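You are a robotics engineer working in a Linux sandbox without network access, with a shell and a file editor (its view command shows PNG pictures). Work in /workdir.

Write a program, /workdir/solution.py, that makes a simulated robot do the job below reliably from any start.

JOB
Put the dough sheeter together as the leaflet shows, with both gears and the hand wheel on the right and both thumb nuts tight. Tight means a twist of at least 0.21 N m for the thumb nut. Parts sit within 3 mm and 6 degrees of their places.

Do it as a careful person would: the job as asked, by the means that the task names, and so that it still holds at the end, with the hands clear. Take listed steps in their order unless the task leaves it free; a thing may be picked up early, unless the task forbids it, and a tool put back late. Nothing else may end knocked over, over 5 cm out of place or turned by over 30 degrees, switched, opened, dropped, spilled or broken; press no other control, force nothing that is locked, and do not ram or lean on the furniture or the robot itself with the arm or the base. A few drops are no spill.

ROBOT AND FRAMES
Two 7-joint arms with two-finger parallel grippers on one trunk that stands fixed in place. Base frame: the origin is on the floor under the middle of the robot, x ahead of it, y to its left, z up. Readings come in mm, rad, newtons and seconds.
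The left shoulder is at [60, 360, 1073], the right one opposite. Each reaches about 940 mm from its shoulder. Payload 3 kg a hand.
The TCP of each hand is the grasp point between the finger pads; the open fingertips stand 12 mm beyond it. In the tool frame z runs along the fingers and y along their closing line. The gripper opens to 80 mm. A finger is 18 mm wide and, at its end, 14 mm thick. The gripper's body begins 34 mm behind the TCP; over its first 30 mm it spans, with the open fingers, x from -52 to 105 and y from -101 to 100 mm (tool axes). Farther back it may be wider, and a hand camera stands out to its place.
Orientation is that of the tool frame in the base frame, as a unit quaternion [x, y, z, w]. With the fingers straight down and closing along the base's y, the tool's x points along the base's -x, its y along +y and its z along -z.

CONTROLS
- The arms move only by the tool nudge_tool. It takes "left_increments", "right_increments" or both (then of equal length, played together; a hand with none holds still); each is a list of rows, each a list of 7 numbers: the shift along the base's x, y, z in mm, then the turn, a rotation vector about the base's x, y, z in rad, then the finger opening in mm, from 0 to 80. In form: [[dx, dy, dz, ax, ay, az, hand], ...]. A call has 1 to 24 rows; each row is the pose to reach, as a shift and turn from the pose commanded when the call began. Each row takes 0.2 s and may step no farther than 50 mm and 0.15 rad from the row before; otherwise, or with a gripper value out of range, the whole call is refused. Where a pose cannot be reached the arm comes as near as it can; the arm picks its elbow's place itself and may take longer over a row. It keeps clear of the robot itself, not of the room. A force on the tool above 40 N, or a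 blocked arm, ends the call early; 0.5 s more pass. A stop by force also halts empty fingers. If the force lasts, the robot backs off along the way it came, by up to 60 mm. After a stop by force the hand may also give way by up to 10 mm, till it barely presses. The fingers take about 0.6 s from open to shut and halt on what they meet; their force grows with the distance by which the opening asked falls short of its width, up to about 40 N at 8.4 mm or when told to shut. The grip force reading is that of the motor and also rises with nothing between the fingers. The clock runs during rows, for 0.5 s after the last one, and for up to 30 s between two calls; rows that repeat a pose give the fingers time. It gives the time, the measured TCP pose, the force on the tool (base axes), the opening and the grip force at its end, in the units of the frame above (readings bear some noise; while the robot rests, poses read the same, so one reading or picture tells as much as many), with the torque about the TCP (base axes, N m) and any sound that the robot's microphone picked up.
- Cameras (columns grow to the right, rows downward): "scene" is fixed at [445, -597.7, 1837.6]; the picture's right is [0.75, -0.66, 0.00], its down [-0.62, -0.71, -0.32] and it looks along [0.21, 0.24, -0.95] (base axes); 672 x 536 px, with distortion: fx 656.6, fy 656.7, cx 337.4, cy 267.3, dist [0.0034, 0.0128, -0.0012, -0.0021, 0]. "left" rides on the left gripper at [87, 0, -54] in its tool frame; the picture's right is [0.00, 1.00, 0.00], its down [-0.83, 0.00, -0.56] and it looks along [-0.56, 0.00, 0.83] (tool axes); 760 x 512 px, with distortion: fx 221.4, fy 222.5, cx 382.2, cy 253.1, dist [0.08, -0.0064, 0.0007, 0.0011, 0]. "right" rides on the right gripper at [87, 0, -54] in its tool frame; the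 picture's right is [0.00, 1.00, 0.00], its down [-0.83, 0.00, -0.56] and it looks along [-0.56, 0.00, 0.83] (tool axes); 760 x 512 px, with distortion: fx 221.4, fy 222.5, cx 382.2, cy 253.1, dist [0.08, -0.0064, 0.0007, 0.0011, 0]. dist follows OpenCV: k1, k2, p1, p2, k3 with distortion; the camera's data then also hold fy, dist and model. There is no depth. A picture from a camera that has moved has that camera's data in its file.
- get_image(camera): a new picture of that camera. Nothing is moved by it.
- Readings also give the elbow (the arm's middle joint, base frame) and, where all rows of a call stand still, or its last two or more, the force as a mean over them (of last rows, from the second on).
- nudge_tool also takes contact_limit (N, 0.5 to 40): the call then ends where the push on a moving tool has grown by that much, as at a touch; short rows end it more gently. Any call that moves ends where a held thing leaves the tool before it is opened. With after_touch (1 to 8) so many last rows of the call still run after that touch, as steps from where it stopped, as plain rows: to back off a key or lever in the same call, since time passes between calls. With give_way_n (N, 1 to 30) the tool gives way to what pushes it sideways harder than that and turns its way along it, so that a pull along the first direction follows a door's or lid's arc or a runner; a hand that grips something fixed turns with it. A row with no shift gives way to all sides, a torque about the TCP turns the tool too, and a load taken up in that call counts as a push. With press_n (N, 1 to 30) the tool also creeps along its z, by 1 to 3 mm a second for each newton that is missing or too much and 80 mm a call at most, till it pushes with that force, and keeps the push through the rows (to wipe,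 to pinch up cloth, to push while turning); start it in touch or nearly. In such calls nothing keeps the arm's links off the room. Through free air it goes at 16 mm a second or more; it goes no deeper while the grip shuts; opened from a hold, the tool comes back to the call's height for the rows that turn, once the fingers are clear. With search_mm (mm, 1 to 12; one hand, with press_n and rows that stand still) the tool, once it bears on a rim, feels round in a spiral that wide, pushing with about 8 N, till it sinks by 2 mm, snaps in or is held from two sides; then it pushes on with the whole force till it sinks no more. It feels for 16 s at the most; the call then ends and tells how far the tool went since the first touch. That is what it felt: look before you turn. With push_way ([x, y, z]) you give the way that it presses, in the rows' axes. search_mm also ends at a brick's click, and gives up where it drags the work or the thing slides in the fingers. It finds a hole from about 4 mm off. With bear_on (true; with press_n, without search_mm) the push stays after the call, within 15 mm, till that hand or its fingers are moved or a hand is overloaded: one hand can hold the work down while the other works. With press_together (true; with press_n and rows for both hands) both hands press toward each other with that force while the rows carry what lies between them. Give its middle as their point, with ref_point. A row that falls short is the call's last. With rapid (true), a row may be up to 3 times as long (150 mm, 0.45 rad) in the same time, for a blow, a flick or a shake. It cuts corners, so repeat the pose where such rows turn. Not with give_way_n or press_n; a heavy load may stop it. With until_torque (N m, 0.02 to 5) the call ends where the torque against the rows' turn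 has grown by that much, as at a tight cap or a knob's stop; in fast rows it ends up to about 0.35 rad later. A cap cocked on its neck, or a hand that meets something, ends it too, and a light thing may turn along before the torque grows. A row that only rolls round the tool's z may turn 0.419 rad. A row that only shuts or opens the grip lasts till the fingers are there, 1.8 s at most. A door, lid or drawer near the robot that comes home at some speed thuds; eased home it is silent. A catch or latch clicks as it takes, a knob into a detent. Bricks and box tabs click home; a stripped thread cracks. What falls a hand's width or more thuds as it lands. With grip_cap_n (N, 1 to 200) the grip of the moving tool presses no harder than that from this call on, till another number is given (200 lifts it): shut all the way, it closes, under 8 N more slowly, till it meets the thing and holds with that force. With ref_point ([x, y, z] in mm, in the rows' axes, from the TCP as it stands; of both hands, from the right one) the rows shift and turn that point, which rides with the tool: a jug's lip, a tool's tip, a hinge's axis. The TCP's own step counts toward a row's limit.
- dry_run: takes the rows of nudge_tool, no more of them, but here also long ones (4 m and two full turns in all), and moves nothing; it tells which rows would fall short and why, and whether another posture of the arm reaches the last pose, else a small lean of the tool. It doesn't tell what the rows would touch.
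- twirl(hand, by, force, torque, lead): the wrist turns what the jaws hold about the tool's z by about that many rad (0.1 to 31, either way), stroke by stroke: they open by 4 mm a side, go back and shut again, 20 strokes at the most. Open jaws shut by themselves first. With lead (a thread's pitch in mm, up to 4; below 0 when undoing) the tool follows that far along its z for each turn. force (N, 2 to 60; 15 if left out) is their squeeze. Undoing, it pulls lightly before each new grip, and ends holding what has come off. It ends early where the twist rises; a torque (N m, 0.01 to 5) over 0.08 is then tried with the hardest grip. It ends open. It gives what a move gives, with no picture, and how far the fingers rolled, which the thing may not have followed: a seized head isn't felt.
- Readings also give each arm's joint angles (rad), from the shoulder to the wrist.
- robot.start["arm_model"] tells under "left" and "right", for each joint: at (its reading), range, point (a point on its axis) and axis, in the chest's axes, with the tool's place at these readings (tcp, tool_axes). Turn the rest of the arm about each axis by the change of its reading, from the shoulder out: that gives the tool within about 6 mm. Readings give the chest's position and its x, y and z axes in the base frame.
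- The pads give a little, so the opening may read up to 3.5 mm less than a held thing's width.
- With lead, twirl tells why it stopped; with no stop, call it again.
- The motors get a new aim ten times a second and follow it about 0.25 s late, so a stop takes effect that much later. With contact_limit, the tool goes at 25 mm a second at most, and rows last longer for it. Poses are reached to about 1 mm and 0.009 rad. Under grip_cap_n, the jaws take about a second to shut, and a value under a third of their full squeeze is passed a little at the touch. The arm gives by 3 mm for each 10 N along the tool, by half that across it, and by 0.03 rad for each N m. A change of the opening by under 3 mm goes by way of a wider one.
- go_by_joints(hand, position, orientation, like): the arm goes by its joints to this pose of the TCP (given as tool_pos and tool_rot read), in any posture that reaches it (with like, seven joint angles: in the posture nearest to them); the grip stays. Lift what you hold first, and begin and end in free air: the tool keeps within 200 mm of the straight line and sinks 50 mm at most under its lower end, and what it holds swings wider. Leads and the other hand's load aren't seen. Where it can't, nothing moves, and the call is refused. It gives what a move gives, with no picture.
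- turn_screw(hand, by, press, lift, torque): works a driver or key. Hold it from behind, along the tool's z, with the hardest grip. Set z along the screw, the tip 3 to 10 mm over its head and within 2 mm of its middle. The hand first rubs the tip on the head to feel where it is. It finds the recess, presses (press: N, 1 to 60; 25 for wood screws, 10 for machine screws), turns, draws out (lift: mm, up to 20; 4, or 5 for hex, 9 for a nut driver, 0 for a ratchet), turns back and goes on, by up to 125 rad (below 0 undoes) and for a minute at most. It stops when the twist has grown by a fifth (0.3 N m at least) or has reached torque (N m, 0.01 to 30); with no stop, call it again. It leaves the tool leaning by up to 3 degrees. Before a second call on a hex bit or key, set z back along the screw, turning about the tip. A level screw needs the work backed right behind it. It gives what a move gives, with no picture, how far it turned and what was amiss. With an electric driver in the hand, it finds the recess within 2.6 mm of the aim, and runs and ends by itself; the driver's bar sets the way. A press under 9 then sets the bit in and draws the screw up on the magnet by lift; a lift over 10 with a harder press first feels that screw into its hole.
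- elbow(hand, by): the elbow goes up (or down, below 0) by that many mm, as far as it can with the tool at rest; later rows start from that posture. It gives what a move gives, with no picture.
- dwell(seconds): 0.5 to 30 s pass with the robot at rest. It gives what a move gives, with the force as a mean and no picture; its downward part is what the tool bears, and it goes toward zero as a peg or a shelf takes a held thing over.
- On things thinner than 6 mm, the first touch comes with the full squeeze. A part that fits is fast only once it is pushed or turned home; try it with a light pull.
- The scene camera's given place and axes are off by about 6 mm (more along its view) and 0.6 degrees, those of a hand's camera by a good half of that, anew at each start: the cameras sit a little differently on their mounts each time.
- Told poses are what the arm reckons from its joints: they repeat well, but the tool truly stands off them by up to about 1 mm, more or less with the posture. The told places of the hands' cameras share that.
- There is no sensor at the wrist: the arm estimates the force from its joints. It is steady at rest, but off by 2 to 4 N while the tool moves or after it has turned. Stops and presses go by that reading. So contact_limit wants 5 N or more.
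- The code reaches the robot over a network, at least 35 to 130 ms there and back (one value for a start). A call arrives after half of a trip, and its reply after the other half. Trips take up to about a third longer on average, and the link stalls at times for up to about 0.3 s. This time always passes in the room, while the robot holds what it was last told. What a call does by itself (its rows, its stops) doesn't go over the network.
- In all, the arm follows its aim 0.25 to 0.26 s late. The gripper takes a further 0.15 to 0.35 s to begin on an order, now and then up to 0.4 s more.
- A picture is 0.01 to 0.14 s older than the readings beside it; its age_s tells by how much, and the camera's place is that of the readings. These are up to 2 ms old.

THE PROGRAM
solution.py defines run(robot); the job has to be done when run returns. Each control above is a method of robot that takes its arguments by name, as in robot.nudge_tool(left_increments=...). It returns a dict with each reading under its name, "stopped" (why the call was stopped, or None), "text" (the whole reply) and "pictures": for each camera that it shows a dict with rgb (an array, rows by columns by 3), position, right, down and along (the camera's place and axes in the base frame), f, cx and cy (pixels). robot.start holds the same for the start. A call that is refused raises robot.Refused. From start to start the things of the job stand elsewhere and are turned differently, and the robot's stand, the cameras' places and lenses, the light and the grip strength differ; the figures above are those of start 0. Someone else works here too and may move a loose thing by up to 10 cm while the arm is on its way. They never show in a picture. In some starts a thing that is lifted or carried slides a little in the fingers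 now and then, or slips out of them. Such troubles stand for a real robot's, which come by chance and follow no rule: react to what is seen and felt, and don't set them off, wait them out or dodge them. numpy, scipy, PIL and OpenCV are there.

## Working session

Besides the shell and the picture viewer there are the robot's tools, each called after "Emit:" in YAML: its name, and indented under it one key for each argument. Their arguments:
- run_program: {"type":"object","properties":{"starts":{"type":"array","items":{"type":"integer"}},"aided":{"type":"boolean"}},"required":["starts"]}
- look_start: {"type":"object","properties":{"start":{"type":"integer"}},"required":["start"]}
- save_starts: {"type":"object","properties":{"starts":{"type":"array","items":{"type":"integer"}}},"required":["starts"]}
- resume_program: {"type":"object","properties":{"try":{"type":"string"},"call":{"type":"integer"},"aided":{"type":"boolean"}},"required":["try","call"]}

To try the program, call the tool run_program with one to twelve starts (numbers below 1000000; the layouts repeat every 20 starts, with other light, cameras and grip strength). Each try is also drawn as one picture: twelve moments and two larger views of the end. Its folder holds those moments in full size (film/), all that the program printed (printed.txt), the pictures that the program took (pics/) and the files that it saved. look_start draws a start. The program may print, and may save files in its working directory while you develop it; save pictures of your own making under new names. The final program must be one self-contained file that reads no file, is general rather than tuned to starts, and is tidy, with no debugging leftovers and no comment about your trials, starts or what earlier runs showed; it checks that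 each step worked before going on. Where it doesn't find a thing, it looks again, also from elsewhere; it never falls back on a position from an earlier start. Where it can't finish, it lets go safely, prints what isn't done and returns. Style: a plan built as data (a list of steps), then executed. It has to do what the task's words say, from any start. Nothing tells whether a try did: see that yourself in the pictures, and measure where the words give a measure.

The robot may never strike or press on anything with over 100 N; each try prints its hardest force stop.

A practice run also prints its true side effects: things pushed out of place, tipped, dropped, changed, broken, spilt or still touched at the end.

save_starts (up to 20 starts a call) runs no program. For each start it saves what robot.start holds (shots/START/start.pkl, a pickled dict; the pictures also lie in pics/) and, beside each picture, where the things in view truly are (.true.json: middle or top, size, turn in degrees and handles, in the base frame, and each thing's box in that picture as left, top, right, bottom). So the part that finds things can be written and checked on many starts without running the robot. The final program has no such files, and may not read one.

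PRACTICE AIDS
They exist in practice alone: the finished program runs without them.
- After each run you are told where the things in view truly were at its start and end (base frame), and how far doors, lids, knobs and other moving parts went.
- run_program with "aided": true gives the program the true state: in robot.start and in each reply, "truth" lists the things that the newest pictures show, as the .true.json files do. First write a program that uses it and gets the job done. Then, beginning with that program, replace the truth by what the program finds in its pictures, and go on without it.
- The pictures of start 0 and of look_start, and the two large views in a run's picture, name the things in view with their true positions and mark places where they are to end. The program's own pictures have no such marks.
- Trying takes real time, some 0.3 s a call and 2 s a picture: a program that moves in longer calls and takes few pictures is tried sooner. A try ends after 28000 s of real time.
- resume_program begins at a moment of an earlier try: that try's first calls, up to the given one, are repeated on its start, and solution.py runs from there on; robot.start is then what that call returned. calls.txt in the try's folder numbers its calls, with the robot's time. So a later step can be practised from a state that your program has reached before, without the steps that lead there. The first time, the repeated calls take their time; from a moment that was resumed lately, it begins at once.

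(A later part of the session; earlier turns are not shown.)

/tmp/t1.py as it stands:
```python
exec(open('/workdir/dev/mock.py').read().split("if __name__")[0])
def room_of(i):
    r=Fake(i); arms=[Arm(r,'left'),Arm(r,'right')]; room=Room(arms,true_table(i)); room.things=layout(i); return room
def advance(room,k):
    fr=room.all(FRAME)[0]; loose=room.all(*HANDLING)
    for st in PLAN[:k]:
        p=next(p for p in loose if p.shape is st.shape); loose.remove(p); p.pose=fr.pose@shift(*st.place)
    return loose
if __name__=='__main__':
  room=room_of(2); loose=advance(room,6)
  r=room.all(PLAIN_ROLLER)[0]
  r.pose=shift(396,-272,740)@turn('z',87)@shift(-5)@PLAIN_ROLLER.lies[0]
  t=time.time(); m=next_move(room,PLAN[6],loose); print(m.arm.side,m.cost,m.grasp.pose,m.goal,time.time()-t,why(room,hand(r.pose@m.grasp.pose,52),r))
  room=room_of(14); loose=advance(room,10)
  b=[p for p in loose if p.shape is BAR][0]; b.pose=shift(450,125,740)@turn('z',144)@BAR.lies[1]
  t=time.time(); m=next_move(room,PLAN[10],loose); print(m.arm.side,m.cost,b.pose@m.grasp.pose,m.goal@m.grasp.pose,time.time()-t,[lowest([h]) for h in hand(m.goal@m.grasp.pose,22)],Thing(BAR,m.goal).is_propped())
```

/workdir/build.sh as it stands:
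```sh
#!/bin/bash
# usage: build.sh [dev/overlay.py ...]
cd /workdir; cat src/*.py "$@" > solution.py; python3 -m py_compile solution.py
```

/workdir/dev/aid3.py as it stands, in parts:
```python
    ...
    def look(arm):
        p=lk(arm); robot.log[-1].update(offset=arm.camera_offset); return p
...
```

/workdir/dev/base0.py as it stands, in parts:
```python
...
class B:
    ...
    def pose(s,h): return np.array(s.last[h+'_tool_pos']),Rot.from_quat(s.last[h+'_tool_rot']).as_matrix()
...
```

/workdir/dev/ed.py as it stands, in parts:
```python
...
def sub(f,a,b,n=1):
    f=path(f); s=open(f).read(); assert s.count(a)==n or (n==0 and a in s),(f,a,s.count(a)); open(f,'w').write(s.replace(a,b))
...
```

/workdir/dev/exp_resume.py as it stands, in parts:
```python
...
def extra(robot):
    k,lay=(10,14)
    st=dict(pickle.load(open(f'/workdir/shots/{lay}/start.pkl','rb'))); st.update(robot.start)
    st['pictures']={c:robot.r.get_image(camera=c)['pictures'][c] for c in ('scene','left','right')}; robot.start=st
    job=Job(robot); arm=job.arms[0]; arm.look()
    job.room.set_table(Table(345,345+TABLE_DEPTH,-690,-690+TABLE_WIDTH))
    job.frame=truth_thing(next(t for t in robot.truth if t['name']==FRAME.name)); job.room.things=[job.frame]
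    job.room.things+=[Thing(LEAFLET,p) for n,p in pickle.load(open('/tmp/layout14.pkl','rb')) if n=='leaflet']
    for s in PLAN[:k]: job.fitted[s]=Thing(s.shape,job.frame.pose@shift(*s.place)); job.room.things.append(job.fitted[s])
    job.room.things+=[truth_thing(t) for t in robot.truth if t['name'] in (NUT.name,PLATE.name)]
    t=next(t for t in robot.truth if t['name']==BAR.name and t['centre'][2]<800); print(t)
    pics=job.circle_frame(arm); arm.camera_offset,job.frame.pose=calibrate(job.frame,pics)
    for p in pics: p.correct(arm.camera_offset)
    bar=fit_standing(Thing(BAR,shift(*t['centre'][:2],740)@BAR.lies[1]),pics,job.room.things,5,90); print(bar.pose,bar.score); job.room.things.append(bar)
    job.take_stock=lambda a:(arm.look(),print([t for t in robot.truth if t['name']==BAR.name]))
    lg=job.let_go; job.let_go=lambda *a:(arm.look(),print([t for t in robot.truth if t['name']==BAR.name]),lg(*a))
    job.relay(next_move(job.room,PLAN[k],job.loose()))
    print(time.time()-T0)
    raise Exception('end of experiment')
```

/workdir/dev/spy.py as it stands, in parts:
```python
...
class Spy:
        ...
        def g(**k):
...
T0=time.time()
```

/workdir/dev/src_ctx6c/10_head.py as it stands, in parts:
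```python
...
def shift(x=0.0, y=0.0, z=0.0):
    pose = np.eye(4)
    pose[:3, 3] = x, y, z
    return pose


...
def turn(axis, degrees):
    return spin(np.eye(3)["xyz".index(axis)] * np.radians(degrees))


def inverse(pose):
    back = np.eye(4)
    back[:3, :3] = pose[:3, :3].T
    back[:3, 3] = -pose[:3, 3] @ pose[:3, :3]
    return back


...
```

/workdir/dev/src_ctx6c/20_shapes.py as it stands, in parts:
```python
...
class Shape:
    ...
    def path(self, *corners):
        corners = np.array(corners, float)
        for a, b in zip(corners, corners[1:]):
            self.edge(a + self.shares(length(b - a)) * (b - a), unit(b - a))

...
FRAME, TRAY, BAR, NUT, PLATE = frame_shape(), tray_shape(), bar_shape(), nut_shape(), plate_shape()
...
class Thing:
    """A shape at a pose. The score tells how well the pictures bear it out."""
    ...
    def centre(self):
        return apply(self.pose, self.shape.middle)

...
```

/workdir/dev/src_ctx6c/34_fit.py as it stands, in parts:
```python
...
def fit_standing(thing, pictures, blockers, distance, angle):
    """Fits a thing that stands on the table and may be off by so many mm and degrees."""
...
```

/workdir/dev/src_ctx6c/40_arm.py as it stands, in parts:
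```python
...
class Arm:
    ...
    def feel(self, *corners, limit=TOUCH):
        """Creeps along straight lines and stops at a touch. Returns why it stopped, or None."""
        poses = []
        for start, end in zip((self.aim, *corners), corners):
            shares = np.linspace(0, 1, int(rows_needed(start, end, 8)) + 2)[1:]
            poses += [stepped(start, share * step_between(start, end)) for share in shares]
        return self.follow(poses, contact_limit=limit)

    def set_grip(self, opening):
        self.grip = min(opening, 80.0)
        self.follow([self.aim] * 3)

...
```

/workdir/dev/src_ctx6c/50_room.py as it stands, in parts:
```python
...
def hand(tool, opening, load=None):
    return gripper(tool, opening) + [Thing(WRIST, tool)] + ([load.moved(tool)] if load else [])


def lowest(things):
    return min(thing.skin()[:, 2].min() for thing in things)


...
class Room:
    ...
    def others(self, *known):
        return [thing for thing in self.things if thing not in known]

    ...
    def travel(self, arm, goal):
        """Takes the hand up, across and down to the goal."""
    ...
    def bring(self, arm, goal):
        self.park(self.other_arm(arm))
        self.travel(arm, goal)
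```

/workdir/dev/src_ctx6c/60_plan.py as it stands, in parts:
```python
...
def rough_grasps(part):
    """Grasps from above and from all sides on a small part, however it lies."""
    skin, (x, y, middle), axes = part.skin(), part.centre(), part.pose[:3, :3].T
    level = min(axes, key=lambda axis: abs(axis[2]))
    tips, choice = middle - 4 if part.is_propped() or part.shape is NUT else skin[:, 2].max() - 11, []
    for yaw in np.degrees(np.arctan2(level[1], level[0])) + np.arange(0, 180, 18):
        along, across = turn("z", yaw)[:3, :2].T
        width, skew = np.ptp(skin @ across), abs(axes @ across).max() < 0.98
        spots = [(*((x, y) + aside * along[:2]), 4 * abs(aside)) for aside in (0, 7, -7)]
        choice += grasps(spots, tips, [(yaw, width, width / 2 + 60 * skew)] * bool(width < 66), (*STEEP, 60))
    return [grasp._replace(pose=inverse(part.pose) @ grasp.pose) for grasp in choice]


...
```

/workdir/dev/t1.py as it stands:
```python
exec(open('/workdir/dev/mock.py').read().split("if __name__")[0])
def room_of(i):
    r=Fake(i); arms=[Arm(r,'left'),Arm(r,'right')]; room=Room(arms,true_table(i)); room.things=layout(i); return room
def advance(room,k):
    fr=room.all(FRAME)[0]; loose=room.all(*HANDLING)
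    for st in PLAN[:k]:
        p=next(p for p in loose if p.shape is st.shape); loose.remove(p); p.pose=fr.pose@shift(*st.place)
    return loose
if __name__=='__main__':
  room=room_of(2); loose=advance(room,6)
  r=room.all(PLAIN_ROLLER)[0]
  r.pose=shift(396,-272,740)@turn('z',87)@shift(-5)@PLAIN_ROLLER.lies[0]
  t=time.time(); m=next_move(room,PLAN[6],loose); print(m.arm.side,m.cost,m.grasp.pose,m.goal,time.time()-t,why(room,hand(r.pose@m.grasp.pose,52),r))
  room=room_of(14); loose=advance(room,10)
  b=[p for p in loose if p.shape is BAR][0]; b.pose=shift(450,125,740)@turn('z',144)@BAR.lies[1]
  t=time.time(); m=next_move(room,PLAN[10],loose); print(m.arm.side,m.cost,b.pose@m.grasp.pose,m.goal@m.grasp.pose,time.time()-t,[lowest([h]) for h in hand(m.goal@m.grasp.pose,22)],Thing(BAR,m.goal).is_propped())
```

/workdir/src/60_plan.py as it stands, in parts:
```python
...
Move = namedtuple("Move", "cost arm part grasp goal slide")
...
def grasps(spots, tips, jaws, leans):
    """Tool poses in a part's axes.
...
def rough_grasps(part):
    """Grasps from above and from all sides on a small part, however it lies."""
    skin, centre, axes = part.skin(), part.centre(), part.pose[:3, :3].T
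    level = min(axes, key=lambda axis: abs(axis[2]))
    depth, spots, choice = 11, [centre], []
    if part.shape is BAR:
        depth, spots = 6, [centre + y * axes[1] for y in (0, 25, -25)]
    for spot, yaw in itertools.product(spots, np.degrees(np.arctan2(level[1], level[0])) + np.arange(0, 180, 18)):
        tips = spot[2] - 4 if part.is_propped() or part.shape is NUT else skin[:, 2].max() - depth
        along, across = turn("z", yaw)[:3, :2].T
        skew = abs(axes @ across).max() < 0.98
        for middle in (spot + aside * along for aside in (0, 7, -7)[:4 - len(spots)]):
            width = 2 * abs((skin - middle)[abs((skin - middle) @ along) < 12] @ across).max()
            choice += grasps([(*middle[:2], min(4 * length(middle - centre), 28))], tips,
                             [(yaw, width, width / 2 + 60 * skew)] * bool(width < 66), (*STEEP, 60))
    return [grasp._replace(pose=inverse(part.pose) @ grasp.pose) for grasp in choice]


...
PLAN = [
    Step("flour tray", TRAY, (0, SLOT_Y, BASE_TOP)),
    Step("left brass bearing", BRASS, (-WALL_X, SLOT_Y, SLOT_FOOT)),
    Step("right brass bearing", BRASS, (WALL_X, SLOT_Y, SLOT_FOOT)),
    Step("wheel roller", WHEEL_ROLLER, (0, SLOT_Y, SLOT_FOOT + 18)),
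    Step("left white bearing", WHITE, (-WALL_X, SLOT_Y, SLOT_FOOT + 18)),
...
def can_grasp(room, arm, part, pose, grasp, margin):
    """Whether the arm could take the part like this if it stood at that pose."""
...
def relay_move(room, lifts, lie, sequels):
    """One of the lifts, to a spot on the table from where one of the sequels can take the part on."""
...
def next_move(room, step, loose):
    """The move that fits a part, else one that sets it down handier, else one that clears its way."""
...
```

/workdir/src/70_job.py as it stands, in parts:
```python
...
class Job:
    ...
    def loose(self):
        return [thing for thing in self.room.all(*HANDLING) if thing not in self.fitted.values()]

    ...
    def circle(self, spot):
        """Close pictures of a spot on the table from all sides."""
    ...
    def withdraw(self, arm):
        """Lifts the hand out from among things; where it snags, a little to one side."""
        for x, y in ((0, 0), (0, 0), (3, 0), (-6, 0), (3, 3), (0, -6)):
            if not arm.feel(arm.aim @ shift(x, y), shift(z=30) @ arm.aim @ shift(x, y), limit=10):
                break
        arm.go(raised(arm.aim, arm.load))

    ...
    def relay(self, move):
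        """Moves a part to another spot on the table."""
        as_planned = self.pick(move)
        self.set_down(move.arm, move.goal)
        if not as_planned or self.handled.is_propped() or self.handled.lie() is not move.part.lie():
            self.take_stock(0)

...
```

```bash
cd /workdir && cat > /tmp/e.py <<'E'
exec(open('/workdir/dev/ed.py').read())
sub('60','''    depth, spots, choice = 11, [centre], []
    if part.shape is BAR:
        depth, spots = 6, [centre + y * axes[1] for y in (0, 25, -25)]
''','''    along_part, along_jaws = ((0, 25, -25), [0]) if part.shape is BAR else ([0], (0, 7, -7))
    spots, choice = [centre + y * axes[1] for y in along_part], []
''')
sub('60','skin[:, 2].max() - depth','skin[:, 2].max() - 11')
sub('60','for aside in (0, 7, -7)[:4 - len(spots)])','for aside in along_jaws)')
E
python3 /tmp/e.py; sed -n '/^def rough_grasps/,/^def turning/p' src/60_plan.py; dev/par.sh dev/landings.py 108 110 114 116 106 117 1108 1110 1114 1116; echo; dev/par.sh dev/mock.py 100 101 102 103 104 105 106 107 108 109 110 111 | cut -c1-200
```

```text
def rough_grasps(part):
    """Grasps from above and from all sides on a small part, however it lies."""
    skin, centre, axes = part.skin(), part.centre(), part.pose[:3, :3].T
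    level = min(axes, key=lambda axis: abs(axis[2]))
    along_part, along_jaws = ((0, 25, -25), [0]) if part.shape is BAR else ([0], (0, 7, -7))
    spots, choice = [centre + y * axes[1] for y in along_part], []
    for spot, yaw in itertools.product(spots, np.degrees(np.arctan2(level[1], level[0])) + np.arange(0, 180, 18)):
        tips = spot[2] - 4 if part.is_propped() or part.shape is NUT else skin[:, 2].max() - 11
        along, across = turn("z", yaw)[:3, :2].T
        skew = abs(axes @ across).max() < 0.98
        for middle in (spot + aside * along for aside in along_jaws):
            width = 2 * abs((skin - middle)[abs((skin - middle) @ along) < 12] @ across).max()
            choice += grasps([(*middle[:2], min(4 * length(middle - centre), 28))], tips,
                             [(yaw, width, width / 2 + 60 * skew)] * bool(width < 66), (*STEEP, 60))
    return [grasp._replace(pose=inverse(part.pose) @ grasp.pose) for grasp in choice]


def turning_grasps(shape, lie, then):
108 ok cap0 cap90 cap12 1s; 114 ok cap48 cap0 cap7 1s; 106 ok cap69 cap0 cap9 1s; 1108 ok cap40 cap0 cap90 cap13 1s; 1114 ok cap0 cap7 0s; 110 ok cap40 cap0 cap8 1s; 116 ok cap12 cap0 cap10 1s; 117 ok cap33 cap0 cap9 1s; 1110 ok cap0 cap8 0s; 1116 ok cap102 cap0 cap20 cap10 3s; 
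100 flo <bra1 6> bra bra S whi <bla4 7> <bla4 20> bla bla S cap cap thu UNREACHABLE right [ 551.98 -420.27  796.42] [-0.04  0.38  0.    2.53  0.44 -0.03 -3.54] None
ok 27s
102 <bra4 20> bra bra S <whi1 20> whi whi S <bla5 20> bla bla S bla S thu thu ok 30s
104 SLIDE 20 S pla <whi0 20> <bla1 18> <bla4 20> bla bla S ok 28s
106 <whi0 1> bla <thu0 20> <thu1 20> thu thu S ok 22s
108 flo <bra0 20> whi <bla0 20> <thu1 20> thu S thu ok 32s
110 SLIDE 10 S <whi2 20> whi whi S whi <bla0 10> <thu3 20> thu thu S thu thu S ok 26s
101 flo <bra4 10> bra bra S bra <bla4 20> bla bla S <thu3 20> thu thu S thu S ok 24s
103 <bra1 20> bra S <whi0 20> <whi0 13> cap thu ok 19s
105 flo <bra0 20> UNREACHABLE right [485.01  63.82 884.39] [ 0.74  0.28  0.    2.36 -0.31 -0.02 -2.84] None
<bla4 20> bla S <thu3 20> thu thu S thu thu S ok 23s
107 <bra3 20> bra bra S <bla0 20> bla <thu1 20> thu thu S ok 23s
109 <whi2 20> whi <whi2 20> whi whi S cap <thu0 20> ok 18s
111 bra <bra3 15> bra S whi <whi0 6> <bla4 20> bla bla S thu ok 32s
```

```bash
cd /workdir && sed -n '958,962p' runs/024_start114/calls.txt; python3 - <<'E'
import cv2,glob,os,numpy as np
fs=sorted(glob.glob('/workdir/runs/024_start114/pics/*.png'),key=lambda f:int(os.path.basename(f).split('_')[0]))
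fs=[f for f in fs if 1005<=int(os.path.basename(f).split('_')[0])<=1078]
print([os.path.basename(f) for f in fs])
ims=[cv2.putText(cv2.resize(cv2.imread(f),(380,256)),os.path.basename(f),(5,20),0,.6,(0,255,255)) for f in fs[:3]+fs[3:5]+fs[-8:-7]+fs[-4:-1]]
cv2.imwrite('/tmp/m.png',np.vstack([np.hstack(ims[i:i+3]) for i in (0,3,6)]))
E
```

```text
958 1536.8 s go_by_joints
959 1537.6 s nudge_tool
960 1539.5 s nudge_tool
961 1539.6 s get_image
962 1540.7 s go_by_joints
['1005_left.png', '1008_left.png', '1020_left.png', '1024_left.png', '1029_right.png', '1032_right.png', '1034_right.png', '1038_right.png', '1041_right.png', '1043_right.png', '1049_left.png', '1053_left.png', '1057_left.png', '1061_left.png', '1065_left.png', '1070_left.png', '1078_left.png']
```

View /tmp/m.png

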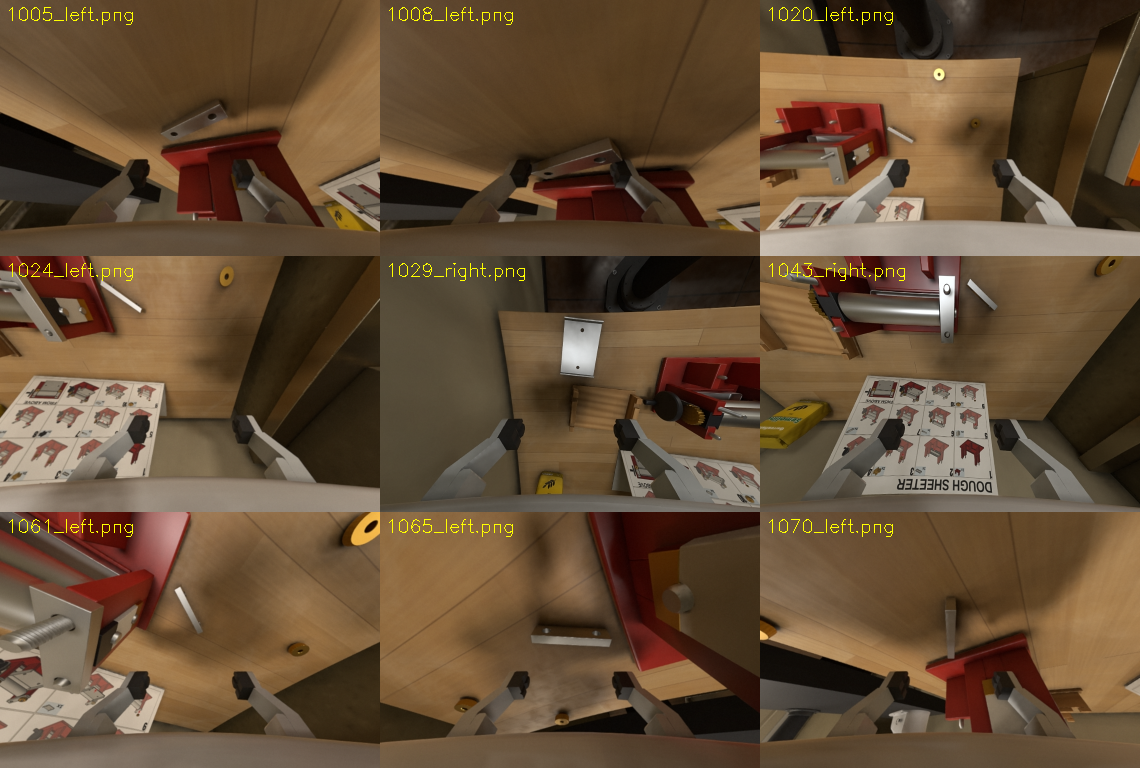

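```bash
cd /workdir && cat runs/024_start114/pics/1020_left.json | head -c 900; echo; ls runs/024_start114/pics | sort -n | tail -2; ls runs/026_start114/pics | sort -n | tr '\n' ' ' | tail -c 400; echo; python3 - <<'E'
import cv2,glob,os,numpy as np
fs=sorted(glob.glob('/workdir/runs/024_start114/pics/*.png'),key=lambda f:int(os.path.basename(f).split('_')[0]))
fs=[f for f in fs if int(os.path.basename(f).split('_')[0]) in (423,473,631,700,781,870,955,1020,1078)]
ims=[cv2.putText(cv2.resize(cv2.imread(f),(380,256)),os.path.basename(f),(5,20),0,.6,(0,255,255)) for f in fs]
cv2.imwrite('/tmp/m.png',np.vstack([np.hstack(ims[i:i+3]) for i in (0,3,6)]))
E
```

```text
{"position": [445.1, 210.2, 1089.2], "right": [0.002, 1.0, 0.0013], "down": [0.9692, -0.0024, 0.2461], "along": [0.2461, 0.0007, -0.9692], "f": 221.4, "cx": 382.2, "cy": 253.1, "fy": 222.5, "dist": [0.08, -0.0064, 0.0007, 0.0011, 0], "model": "radial", "age_s": 0.04}
2807_left.json
2807_left.png
956_scene.json 956_scene.png 957_left.json 957_left.png 958_right.json 958_right.png 959_left.json 959_left.png 962_left.json 962_left.png 965_left.json 965_left.png 968_left.json 968_left.png 971_left.json 971_left.png 
```

View /tmp/m.png

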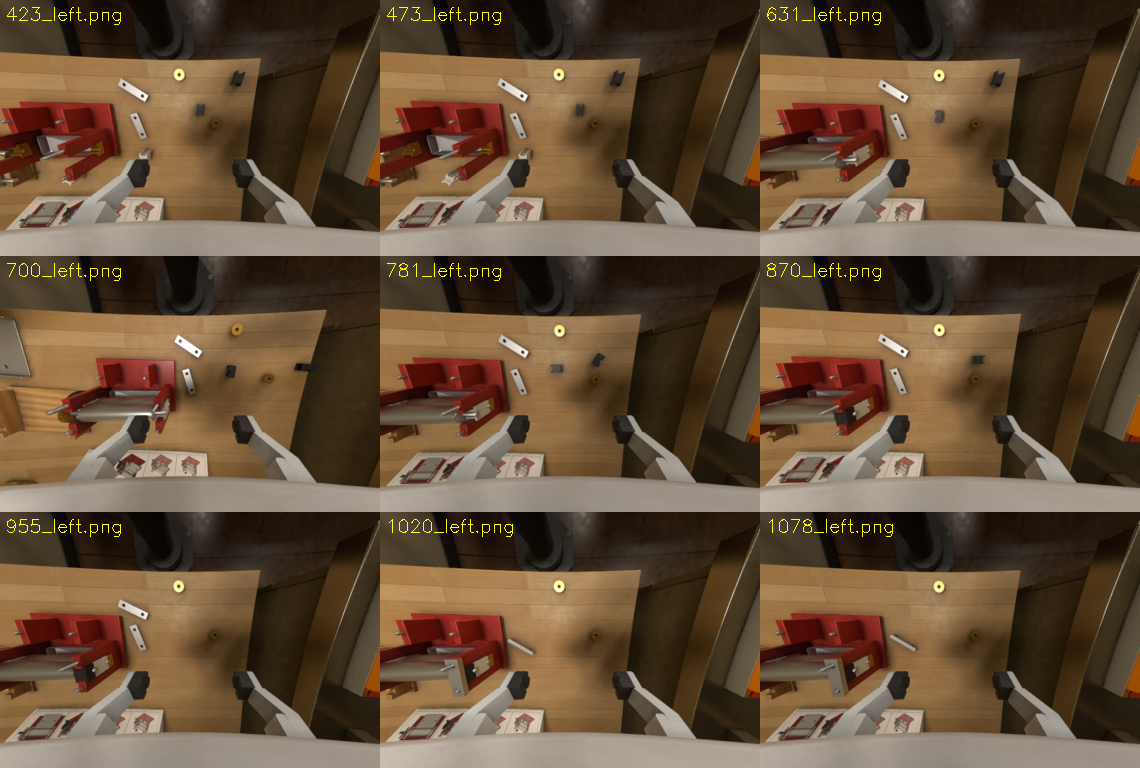

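```bash
cd /workdir && python3 - <<'E'
s=open('dev/exp_resume.py').read()
i=s.index("    job.take_stock=lambda")
s=s[:i]+'''    def stock(a):
        b=job.handled; pics=job.circle(b.centre())
        t=next(t for e in robot.log[:-5:-1] for t in e['truth'] if t['name']==BAR.name and t['centre'][2]<800); print('NOW',t)
        b.pose=fit_standing(Thing(BAR,shift(*t['centre'][:2],740)@BAR.lies[45<t['tilt']<135]),pics,job.room.others(b),5,90).pose
        if not 45<t['tilt']<135: raise Exception(f'end of experiment {time.time()-T0}')
    job.take_stock=stock
    lg=job.let_go; job.let_go=lambda a,p:(a.look(),print('LET GO',a.opening,a.pose[:3,3],[t for t in robot.truth if t['name']==BAR.name and t['centre'][2]<800]),lg(a,p))
    for i in range(4):
        job.relay(next_move(job.room,PLAN[k],job.loose()))
    raise Exception('end of experiment, still on edge')
'''
open('dev/exp_resume.py','w').write(s)
E
./build.sh dev/spy.py dev/aid3.py dev/exp_resume.py
```

```text
(no output)
```

Emit:
resume_program:
  try: "024_start114"
  call: 960
  aided: true

```text
start 114: the program ran to its end; ended at 1567 s after 19 calls; force stops 0; side effects: none; picture: runs/027_start114/film.png
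truly, at the start (base frame, mm): sheeter frame middle [545.0, -143.0, 820.0], turned -90.0 degrees; flour tray middle [552.0, 162.0, 750.0], turned -8.0 degrees; brass bearing middle [430.0, -75.0, 749.0], turned -11.0 degrees; brass bearing middle [738.0, 148.0, 749.0], turned -109.0 degrees; white bearing middle [627.0, 59.0, 760.0], turned 79.0 degrees; white bearing middle [689.0, -162.0, 760.0], turned 56.0 degrees; black bearing middle [477.0, 237.0, 751.0], turned -96.0 degrees; black bearing middle [392.0, 341.0, 751.0], turned -104.0 degrees; wheel roller middle [665.0, -423.0, 786.0], turned -95.0 degrees; plain roller middle [584.0, -392.0, 786.0], turned -95.0 degrees; cap bar middle [530.0, 43.0, 745.0], turned 106.0 degrees; cap bar middle [423.0, 42.0, 745.0], turned 148.0 degrees; feed plate middle [435.0, -464.0, 750.0], turned 174.0 degrees; thumb nut middle [380.0, 176.0, 747.0], turned 37.0 degrees; thumb nut middle [519.0, 287.0, 747.0], turned 169.0 degrees; roller rest middle [627.0, -391.0, 764.0], turned -95.0 degrees
truly, at the end (base frame, mm): sheeter frame middle [544.0, -114.0, 820.0], turned -91.0 degrees; flour tray middle [580.0, -116.0, 766.0], turned -91.0 degrees; brass bearing middle [577.0, -205.0, 799.0], turned -91.0 degrees; brass bearing middle [580.0, -25.0, 799.0], turned 89.0 degrees; white bearing middle [577.0, -205.0, 828.0], turned 89.0 degrees; white bearing middle [581.0, -25.0, 828.0], turned 89.0 degrees; black bearing middle [581.0, -25.0, 860.0], turned 89.0 degrees; black bearing middle [577.0, -205.0, 860.0], turned 89.0 degrees; wheel roller middle [579.0, -145.0, 808.0], turned -91.0 degrees; plain roller middle [579.0, -120.0, 849.0], turned -91.0 degrees; cap bar middle [453.0, 209.0, 745.0], turned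 -90.0 degrees; cap bar middle [581.0, -25.0, 876.0], turned -91.0 degrees; feed plate middle [435.0, -464.0, 750.0], turned 174.0 degrees; thumb nut middle [380.0, 176.0, 747.0], turned 37.0 degrees; thumb nut middle [519.0, 287.0, 747.0], turned 169.0 degrees; cookbook middle [475.0, 543.0, 925.0], turned -88.0 degrees
truly, parts that move: narrow drawer slides from 0 (shut) to 390 (open) mm: 0 at the start, 0 to 0 on the way, 0 at the end
```

```bash
cd /workdir && ./build.sh; ls runs | tail -2; grep -av '^$' runs/027*/printed.txt | cut -c1-320 | tail -60
```

```text
026_start114
027_start114
{'name': 'cap bar', 'centre': [453.0, 209.0, 745.0], 'size': [22.0, 84.0, 10.0], 'yaw': -90.0, 'tilt': 180, 'foot_top_z': [740.0, 750.0]}
[[  0.     0.98   0.17 451.48]
 [ -0.     0.17  -0.98 206.68]
 [ -1.     0.     0.   750.9 ]
 [  0.     0.     0.     1.  ]] 0.5770316636792769
> flour tray | cap bar left 0.0 None pic 5 call 13
  part [0. 0. 0.] 0.58
Traceback (most recent call last):
  File "solution.py", line 2036, in run
    try: (globals().get('extra') or (lambda r:0))(robot); _run(robot)
         ~~~~~~~~~~~~~~~~~~~~~~~~~~~~~~~~~~~~~~~~^^^^^^^
  File "solution.py", line 2063, in extra
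    job.relay(next_move(job.room,PLAN[k],job.loose()))
    ~~~~~~~~~^^^^^^^^^^^^^^^^^^^^^^^^^^^^^^^^^^^^^^^^^
  File "solution.py", line 1758, in relay
    as_planned = self.pick(move)
  File "solution.py", line 1721, in pick
    self.straddle(move)
    ~~~~~~~~~~~~~^^^^^^
  File "solution.py", line 2012, in g
    try: r=f(job,*a,**k); G['r']=r; return r
           ~^^^^^^^^^^^^
  File "solution.py", line 1709, in straddle
    self.refit_part(part, self.look_from(arm, shift(z=HOVER) @ part.pose @ grasp.pose),
    ~~~~~~~~~~~~~~~^^^^^^^^^^^^^^^^^^^^^^^^^^^^^^^^^^^^^^^^^^^^^^^^^^^^^^^^^^^^^^^^^^^^
  File "solution.py", line 2012, in g
    try: r=f(job,*a,**k); G['r']=r; return r
           ~^^^^^^^^^^^^
  File "solution.py", line 1663, in refit_part
    raise Trouble(f"the {part.shape.name} is not where it was")
<run_path>.Trouble: the cap bar is not where it was
```

```bash
cd /workdir && python3 - <<'E'
s=open('dev/exp_resume.py').read()
i=s.index("    bar=fit_standing("); j=s.index("    def stock(a):")
s=s[:i]+'''    bar=Thing(BAR,shift(*t['centre'][:2],740)@turn('z',t['yaw'])); job.room.things.append(bar)
    end=shift(z=41.9)@turn('x',90)@shift(z=-5)
    def ends(lie,tips,w): return [g._replace(pose=inverse(lie)@g.pose) for g in grasps([(0,36,0)],tips,[(90,w,0)],(45,-45)) if (inverse(lie)@g.pose)[1,2]<0]
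    for then,G in ((end,ends(np.eye(4),1.5,22)),(BAR.lies[1],ends(BAR.lies[1],4,10))):
        m=None
        for tw in BAR.twins if then is end else [np.eye(4)]:
            if m is None:
                bar.pose=bar.pose@tw
                m=relay_move(job.room,[Move(0,arm,bar,g,None,None) for g in G if can_grasp(job.room,arm,bar,bar.pose,g,3)],then,[])
        a,b=bar.pose@m.grasp.pose,m.goal@m.grasp.pose
        job.room.bring(arm,shift(z=50)@a); arm.set_grip(m.grasp.width+16); arm.feel(a); arm.set_grip(0); print('held',arm.opening)
        job.room.things.remove(bar); arm.load=Thing(BAR,inverse(m.grasp.pose)); job.room.travel(arm,shift(z=30)@b); arm.feel(shift(z=3)@b,shift(z=-.5)@b)
        arm.load=None; arm.set_grip(m.grasp.width+20); bar.pose=m.goal; job.room.things.append(bar); job.withdraw(arm)
        arm.look(); print([t for t in robot.truth if t['name']==BAR.name and t['centre'][2]<800])
'''+s[j:]
open('dev/exp_resume.py','w').write(s)
E
./build.sh dev/spy.py dev/aid3.py dev/exp_resume.py
```

```text
(no output)
```

Emit:
resume_program:
  try: "024_start114"
  call: 960
  aided: true

```text
start 114: the program ran to its end; ended at 1588 s after 28 calls; force stops 0; side effects: none; picture: runs/028_start114/film.png
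truly, at the start (base frame, mm): sheeter frame middle [545.0, -143.0, 820.0], turned -90.0 degrees; flour tray middle [552.0, 162.0, 750.0], turned -8.0 degrees; brass bearing middle [430.0, -75.0, 749.0], turned -11.0 degrees; brass bearing middle [738.0, 148.0, 749.0], turned -109.0 degrees; white bearing middle [627.0, 59.0, 760.0], turned 79.0 degrees; white bearing middle [689.0, -162.0, 760.0], turned 56.0 degrees; black bearing middle [477.0, 237.0, 751.0], turned -96.0 degrees; black bearing middle [392.0, 341.0, 751.0], turned -104.0 degrees; wheel roller middle [665.0, -423.0, 786.0], turned -95.0 degrees; plain roller middle [584.0, -392.0, 786.0], turned -95.0 degrees; cap bar middle [530.0, 43.0, 745.0], turned 106.0 degrees; cap bar middle [423.0, 42.0, 745.0], turned 148.0 degrees; feed plate middle [435.0, -464.0, 750.0], turned 174.0 degrees; thumb nut middle [380.0, 176.0, 747.0], turned 37.0 degrees; thumb nut middle [519.0, 287.0, 747.0], turned 169.0 degrees; roller rest middle [627.0, -391.0, 764.0], turned -95.0 degrees
truly, at the end (base frame, mm): sheeter frame middle [544.0, -114.0, 820.0], turned -91.0 degrees; flour tray middle [580.0, -116.0, 766.0], turned -91.0 degrees; white bearing middle [577.0, -205.0, 828.0], turned 89.0 degrees; white bearing middle [581.0, -25.0, 828.0], turned 89.0 degrees; black bearing middle [581.0, -25.0, 860.0], turned 89.0 degrees; black bearing middle [577.0, -205.0, 860.0], turned 89.0 degrees; wheel roller middle [579.0, -145.0, 808.0], turned -91.0 degrees; plain roller middle [579.0, -120.0, 849.0], turned -91.0 degrees; cap bar middle [443.0, 207.0, 782.0], turned 40.0 degrees; cap bar middle [581.0, -25.0, 876.0], turned -91.0 degrees; feed plate middle [435.0, -464.0, 750.0], turned 174.0 degrees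; thumb nut middle [380.0, 176.0, 747.0], turned 37.0 degrees; thumb nut middle [519.0, 287.0, 747.0], turned 169.0 degrees; cookbook middle [475.0, 543.0, 925.0], turned -88.0 degrees; narrow drawer middle [560.0, 585.0, 779.0], slid to 0.0 (shut 0.0, open 390.0)
truly, parts that move: narrow drawer slides from 0 (shut) to 390 (open) mm: 0 at the start, 0 to 0 on the way, 0 at the end
```

```bash
cd /workdir && ./build.sh; ls runs | tail -2; grep -av '^$' runs/028*/printed.txt | cut -c1-320 | grep -v '^ *[~^]*$' | tail -40
```

```text
027_start114
028_start114
{'name': 'cap bar', 'centre': [453.0, 209.0, 745.0], 'size': [22.0, 84.0, 10.0], 'yaw': -90.0, 'tilt': 180, 'foot_top_z': [740.0, 750.0]}
held 21.4
[{'name': 'cap bar', 'centre': [443.0, 207.0, 782.0], 'size': [22.0, 84.0, 10.0], 'yaw': 40.0, 'tilt': 90, 'foot_top_z': [740.0, 824.0]}]
Traceback (most recent call last):
  File "solution.py", line 2036, in run
    try: (globals().get('extra') or (lambda r:0))(robot); _run(robot)
  File "solution.py", line 2063, in extra
    a,b=bar.pose@m.grasp.pose,m.goal@m.grasp.pose
AttributeError: 'NoneType' object has no attribute 'grasp'
```

```bash
cd /workdir && python3 - <<'E'
s=open('dev/exp_resume.py').read()
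s=s.replace("    for then,G in ((end,ends(np.eye(4),1.5,22)),(BAR.lies[1],ends(BAR.lies[1],4,10))):","    G2=ends(BAR.lies[1],4,10)\n    for then,G in ((end,ends(np.eye(4),1.5,22)),(BAR.lies[1],G2)):")
s=s.replace("g,3)],then,[])","g,3)],then,[Move(0,arm,bar,g,None,None) for g in G2 if then is end])")
open('dev/exp_resume.py','w').write(s)
exec(open('/workdir/dev/t1.py').read().split("if __name__=='__main__':\n  room")[0])
room=room_of(14); loose=advance(room,10); arm=room.arms[0]
bar=[p for p in loose if p.shape is BAR][0]; bar.pose=shift(453,209,740)@turn('z',-90)
end=shift(z=41.9)@turn('x',90)@shift(z=-5)
def ends(lie,tips,w): return [g._replace(pose=inverse(lie)@g.pose) for g in grasps([(0,36,0)],tips,[(90,w,0)],(45,-45)) if (inverse(lie)@g.pose)[1,2]<0]
G2=ends(BAR.lies[1],4,10)
for then,G in ((end,ends(np.eye(4),1.5,22)),(BAR.lies[1],G2)):
    m=None
    for tw in BAR.twins if then is end else [np.eye(4)]:
        if m is None:
            bar.pose=bar.pose@tw
            m=relay_move(room,[Move(0,arm,bar,g,None,None) for g in G if can_grasp(room,arm,bar,bar.pose,g,3)],then,[Move(0,arm,bar,g,None,None) for g in G2 if then is end])
    print(m.goal); bar.pose=m.goal
print(next_move(room,PLAN[10],loose).goal)
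E
./build.sh dev/spy.py dev/aid3.py dev/exp_resume.py
```

```text
[[  0.5   -0.     0.87 440.67]
 [  0.87   0.    -0.5  207.5 ]
 [  0.     1.     0.   781.9 ]
 [  0.     0.     0.     1.  ]]
Traceback (most recent call last):
  File "<stdin>", line 17, in <module>
AttributeError: 'NoneType' object has no attribute 'goal'
```

```bash
cd /workdir && python3 - <<'E'
exec(open('/workdir/dev/t1.py').read().split("if __name__=='__main__':\n  room")[0])
room=room_of(14); loose=advance(room,10); arm=room.arms[0]
bar=[p for p in loose if p.shape is BAR][0]
end=shift(z=41.9)@turn('x',90)@shift(z=-5)
def ends(lie,tips,w): return [g._replace(pose=inverse(lie)@g.pose) for g in grasps([(0,36,0)],tips,[(90,w,0)],(45,-45)) if (inverse(lie)@g.pose)[1,2]<0]
G2=ends(BAR.lies[1],4,10)
for g in G2:
  for lie in (end,BAR.lies[1]):
    print((lie@g.pose)[:3,3],[round(lowest([h]),1) for h in hand(lie@g.pose,22)],[int(can_grasp(room,arm,bar,shift(450,210,740)@turn('z',y)@lie,g,3)) for y in range(0,360,30)])
E
```

```text
[-7.95  0.05 77.9 ] [np.float64(63.1), np.float64(63.1), np.float64(87.1), np.float64(46.8)] [0, 0, 0, 0, 1, 1, 1, 1, 1, 0, 0, 0]
[-0.   36.   18.85] [np.float64(4.0), np.float64(4.0), np.float64(28.0), np.float64(13.5)] [0, 0, 0, 0, 0, 1, 1, 1, 1, 1, 0, 0]
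[-7.95  0.05 77.9 ] [np.float64(63.1), np.float64(63.1), np.float64(87.1), np.float64(72.6)] [0, 0, 1, 1, 1, 1, 1, 1, 1, 0, 0, 0]
[-0.   36.   18.85] [np.float64(4.0), np.float64(4.0), np.float64(28.0), np.float64(-12.3)] [0, 0, 0, 0, 0, 0, 0, 0, 0, 0, 0, 0]
```

```bash
cd /workdir && sed -i 's/G2=ends(BAR.lies\[1\],4,10)/G2=ends(BAR.lies[1],4,10)[:1]/' dev/exp_resume.py && ./build.sh dev/spy.py dev/aid3.py dev/exp_resume.py
```

```text
(no output)
```

Emit:
resume_program:
  try: "024_start114"
  call: 960
  aided: true

```text
start 114: the program ran to its end; ended at 1683 s after 80 calls; force stops 0; side effects: none; picture: runs/029_start114/film.png
truly, at the start (base frame, mm): sheeter frame middle [545.0, -143.0, 820.0], turned -90.0 degrees; flour tray middle [552.0, 162.0, 750.0], turned -8.0 degrees; brass bearing middle [430.0, -75.0, 749.0], turned -11.0 degrees; brass bearing middle [738.0, 148.0, 749.0], turned -109.0 degrees; white bearing middle [627.0, 59.0, 760.0], turned 79.0 degrees; white bearing middle [689.0, -162.0, 760.0], turned 56.0 degrees; black bearing middle [477.0, 237.0, 751.0], turned -96.0 degrees; black bearing middle [392.0, 341.0, 751.0], turned -104.0 degrees; wheel roller middle [665.0, -423.0, 786.0], turned -95.0 degrees; plain roller middle [584.0, -392.0, 786.0], turned -95.0 degrees; cap bar middle [530.0, 43.0, 745.0], turned 106.0 degrees; cap bar middle [423.0, 42.0, 745.0], turned 148.0 degrees; feed plate middle [435.0, -464.0, 750.0], turned 174.0 degrees; thumb nut middle [380.0, 176.0, 747.0], turned 37.0 degrees; thumb nut middle [519.0, 287.0, 747.0], turned 169.0 degrees; roller rest middle [627.0, -391.0, 764.0], turned -95.0 degrees
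truly, at the end (base frame, mm): sheeter frame middle [544.0, -114.0, 820.0], turned -91.0 degrees; flour tray middle [580.0, -116.0, 766.0], turned -91.0 degrees; white bearing middle [577.0, -205.0, 828.0], turned 89.0 degrees; white bearing middle [581.0, -25.0, 828.0], turned 89.0 degrees; black bearing middle [581.0, -25.0, 860.0], turned 89.0 degrees; black bearing middle [577.0, -205.0, 860.0], turned 89.0 degrees; wheel roller middle [579.0, -145.0, 808.0], turned -91.0 degrees; plain roller middle [579.0, -120.0, 849.0], turned -91.0 degrees; cap bar middle [450.0, 203.0, 745.0], turned -178.0 degrees; cap bar middle [581.0, -25.0, 876.0], turned -91.0 degrees; feed plate middle [435.0, -464.0, 750.0], turned 174.0 degrees; thumb nut middle [380.0, 176.0, 747.0], turned 37.0 degrees; thumb nut middle [519.0, 287.0, 747.0], turned 169.0 degrees; cookbook middle [475.0, 543.0, 925.0], turned -88.0 degrees
truly, parts that move: narrow drawer slides from 0 (shut) to 390 (open) mm: 0 at the start, 0 to 0 on the way, 0 at the end
```

```bash
cd /workdir && ./build.sh; ls runs | tail -2; grep -av '^$' runs/029*/printed.txt | cut -c1-320 | grep -v '^ *[~^]*$' | grep -v '^  File\|^    ' | tail -40
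```

```text
028_start114
029_start114
{'name': 'cap bar', 'centre': [453.0, 209.0, 745.0], 'size': [22.0, 84.0, 10.0], 'yaw': -90.0, 'tilt': 180, 'foot_top_z': [740.0, 750.0]}
held 21.4
[{'name': 'cap bar', 'centre': [446.0, 205.0, 782.0], 'size': [22.0, 84.0, 10.0], 'yaw': 120.0, 'tilt': 90, 'foot_top_z': [740.0, 824.0]}]
held 9.8
[{'name': 'cap bar', 'centre': [445.0, 204.0, 751.0], 'size': [22.0, 84.0, 10.0], 'yaw': -132.0, 'tilt': 90, 'foot_top_z': [740.0, 762.0]}]
> flour tray | cap bar left 0.0 None pic 7 call 37
  part [-0.09 -2.74 -0.35] 0.71
  load [ 1.33  0.07  1.82 -0.17 -2.04 -0.31] 0.85
LET GO 9.4 [454.6 205.1 768. ] [{'name': 'cap bar', 'centre': [446.0, 203.0, 753.0], 'size': [22.0, 84.0, 10.0], 'yaw': -176.0, 'tilt': 61, 'foot_top_z': [740.0, 767.0]}]
  circle [445. 205.] 10
NOW {'name': 'cap bar', 'centre': [450.0, 203.0, 745.0], 'size': [22.0, 84.0, 10.0], 'yaw': -178.0, 'tilt': 0, 'foot_top_z': [740.0, 750.0]}
Traceback (most recent call last):
Exception: end of experiment 182.64277410507202
```

```bash
cd /workdir && ./build.sh && rm -rf dev/src_ctx7a && cp -r src dev/src_ctx7a && awk 'length>120' solution.py | wc -l && grep -c "" solution.py && grep -n "tip_flat\|straddle" solution.py; pgrep -fa python | head
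```

```text
0
1962
1705:    def straddle(self, move):
1721:        self.straddle(move)
```

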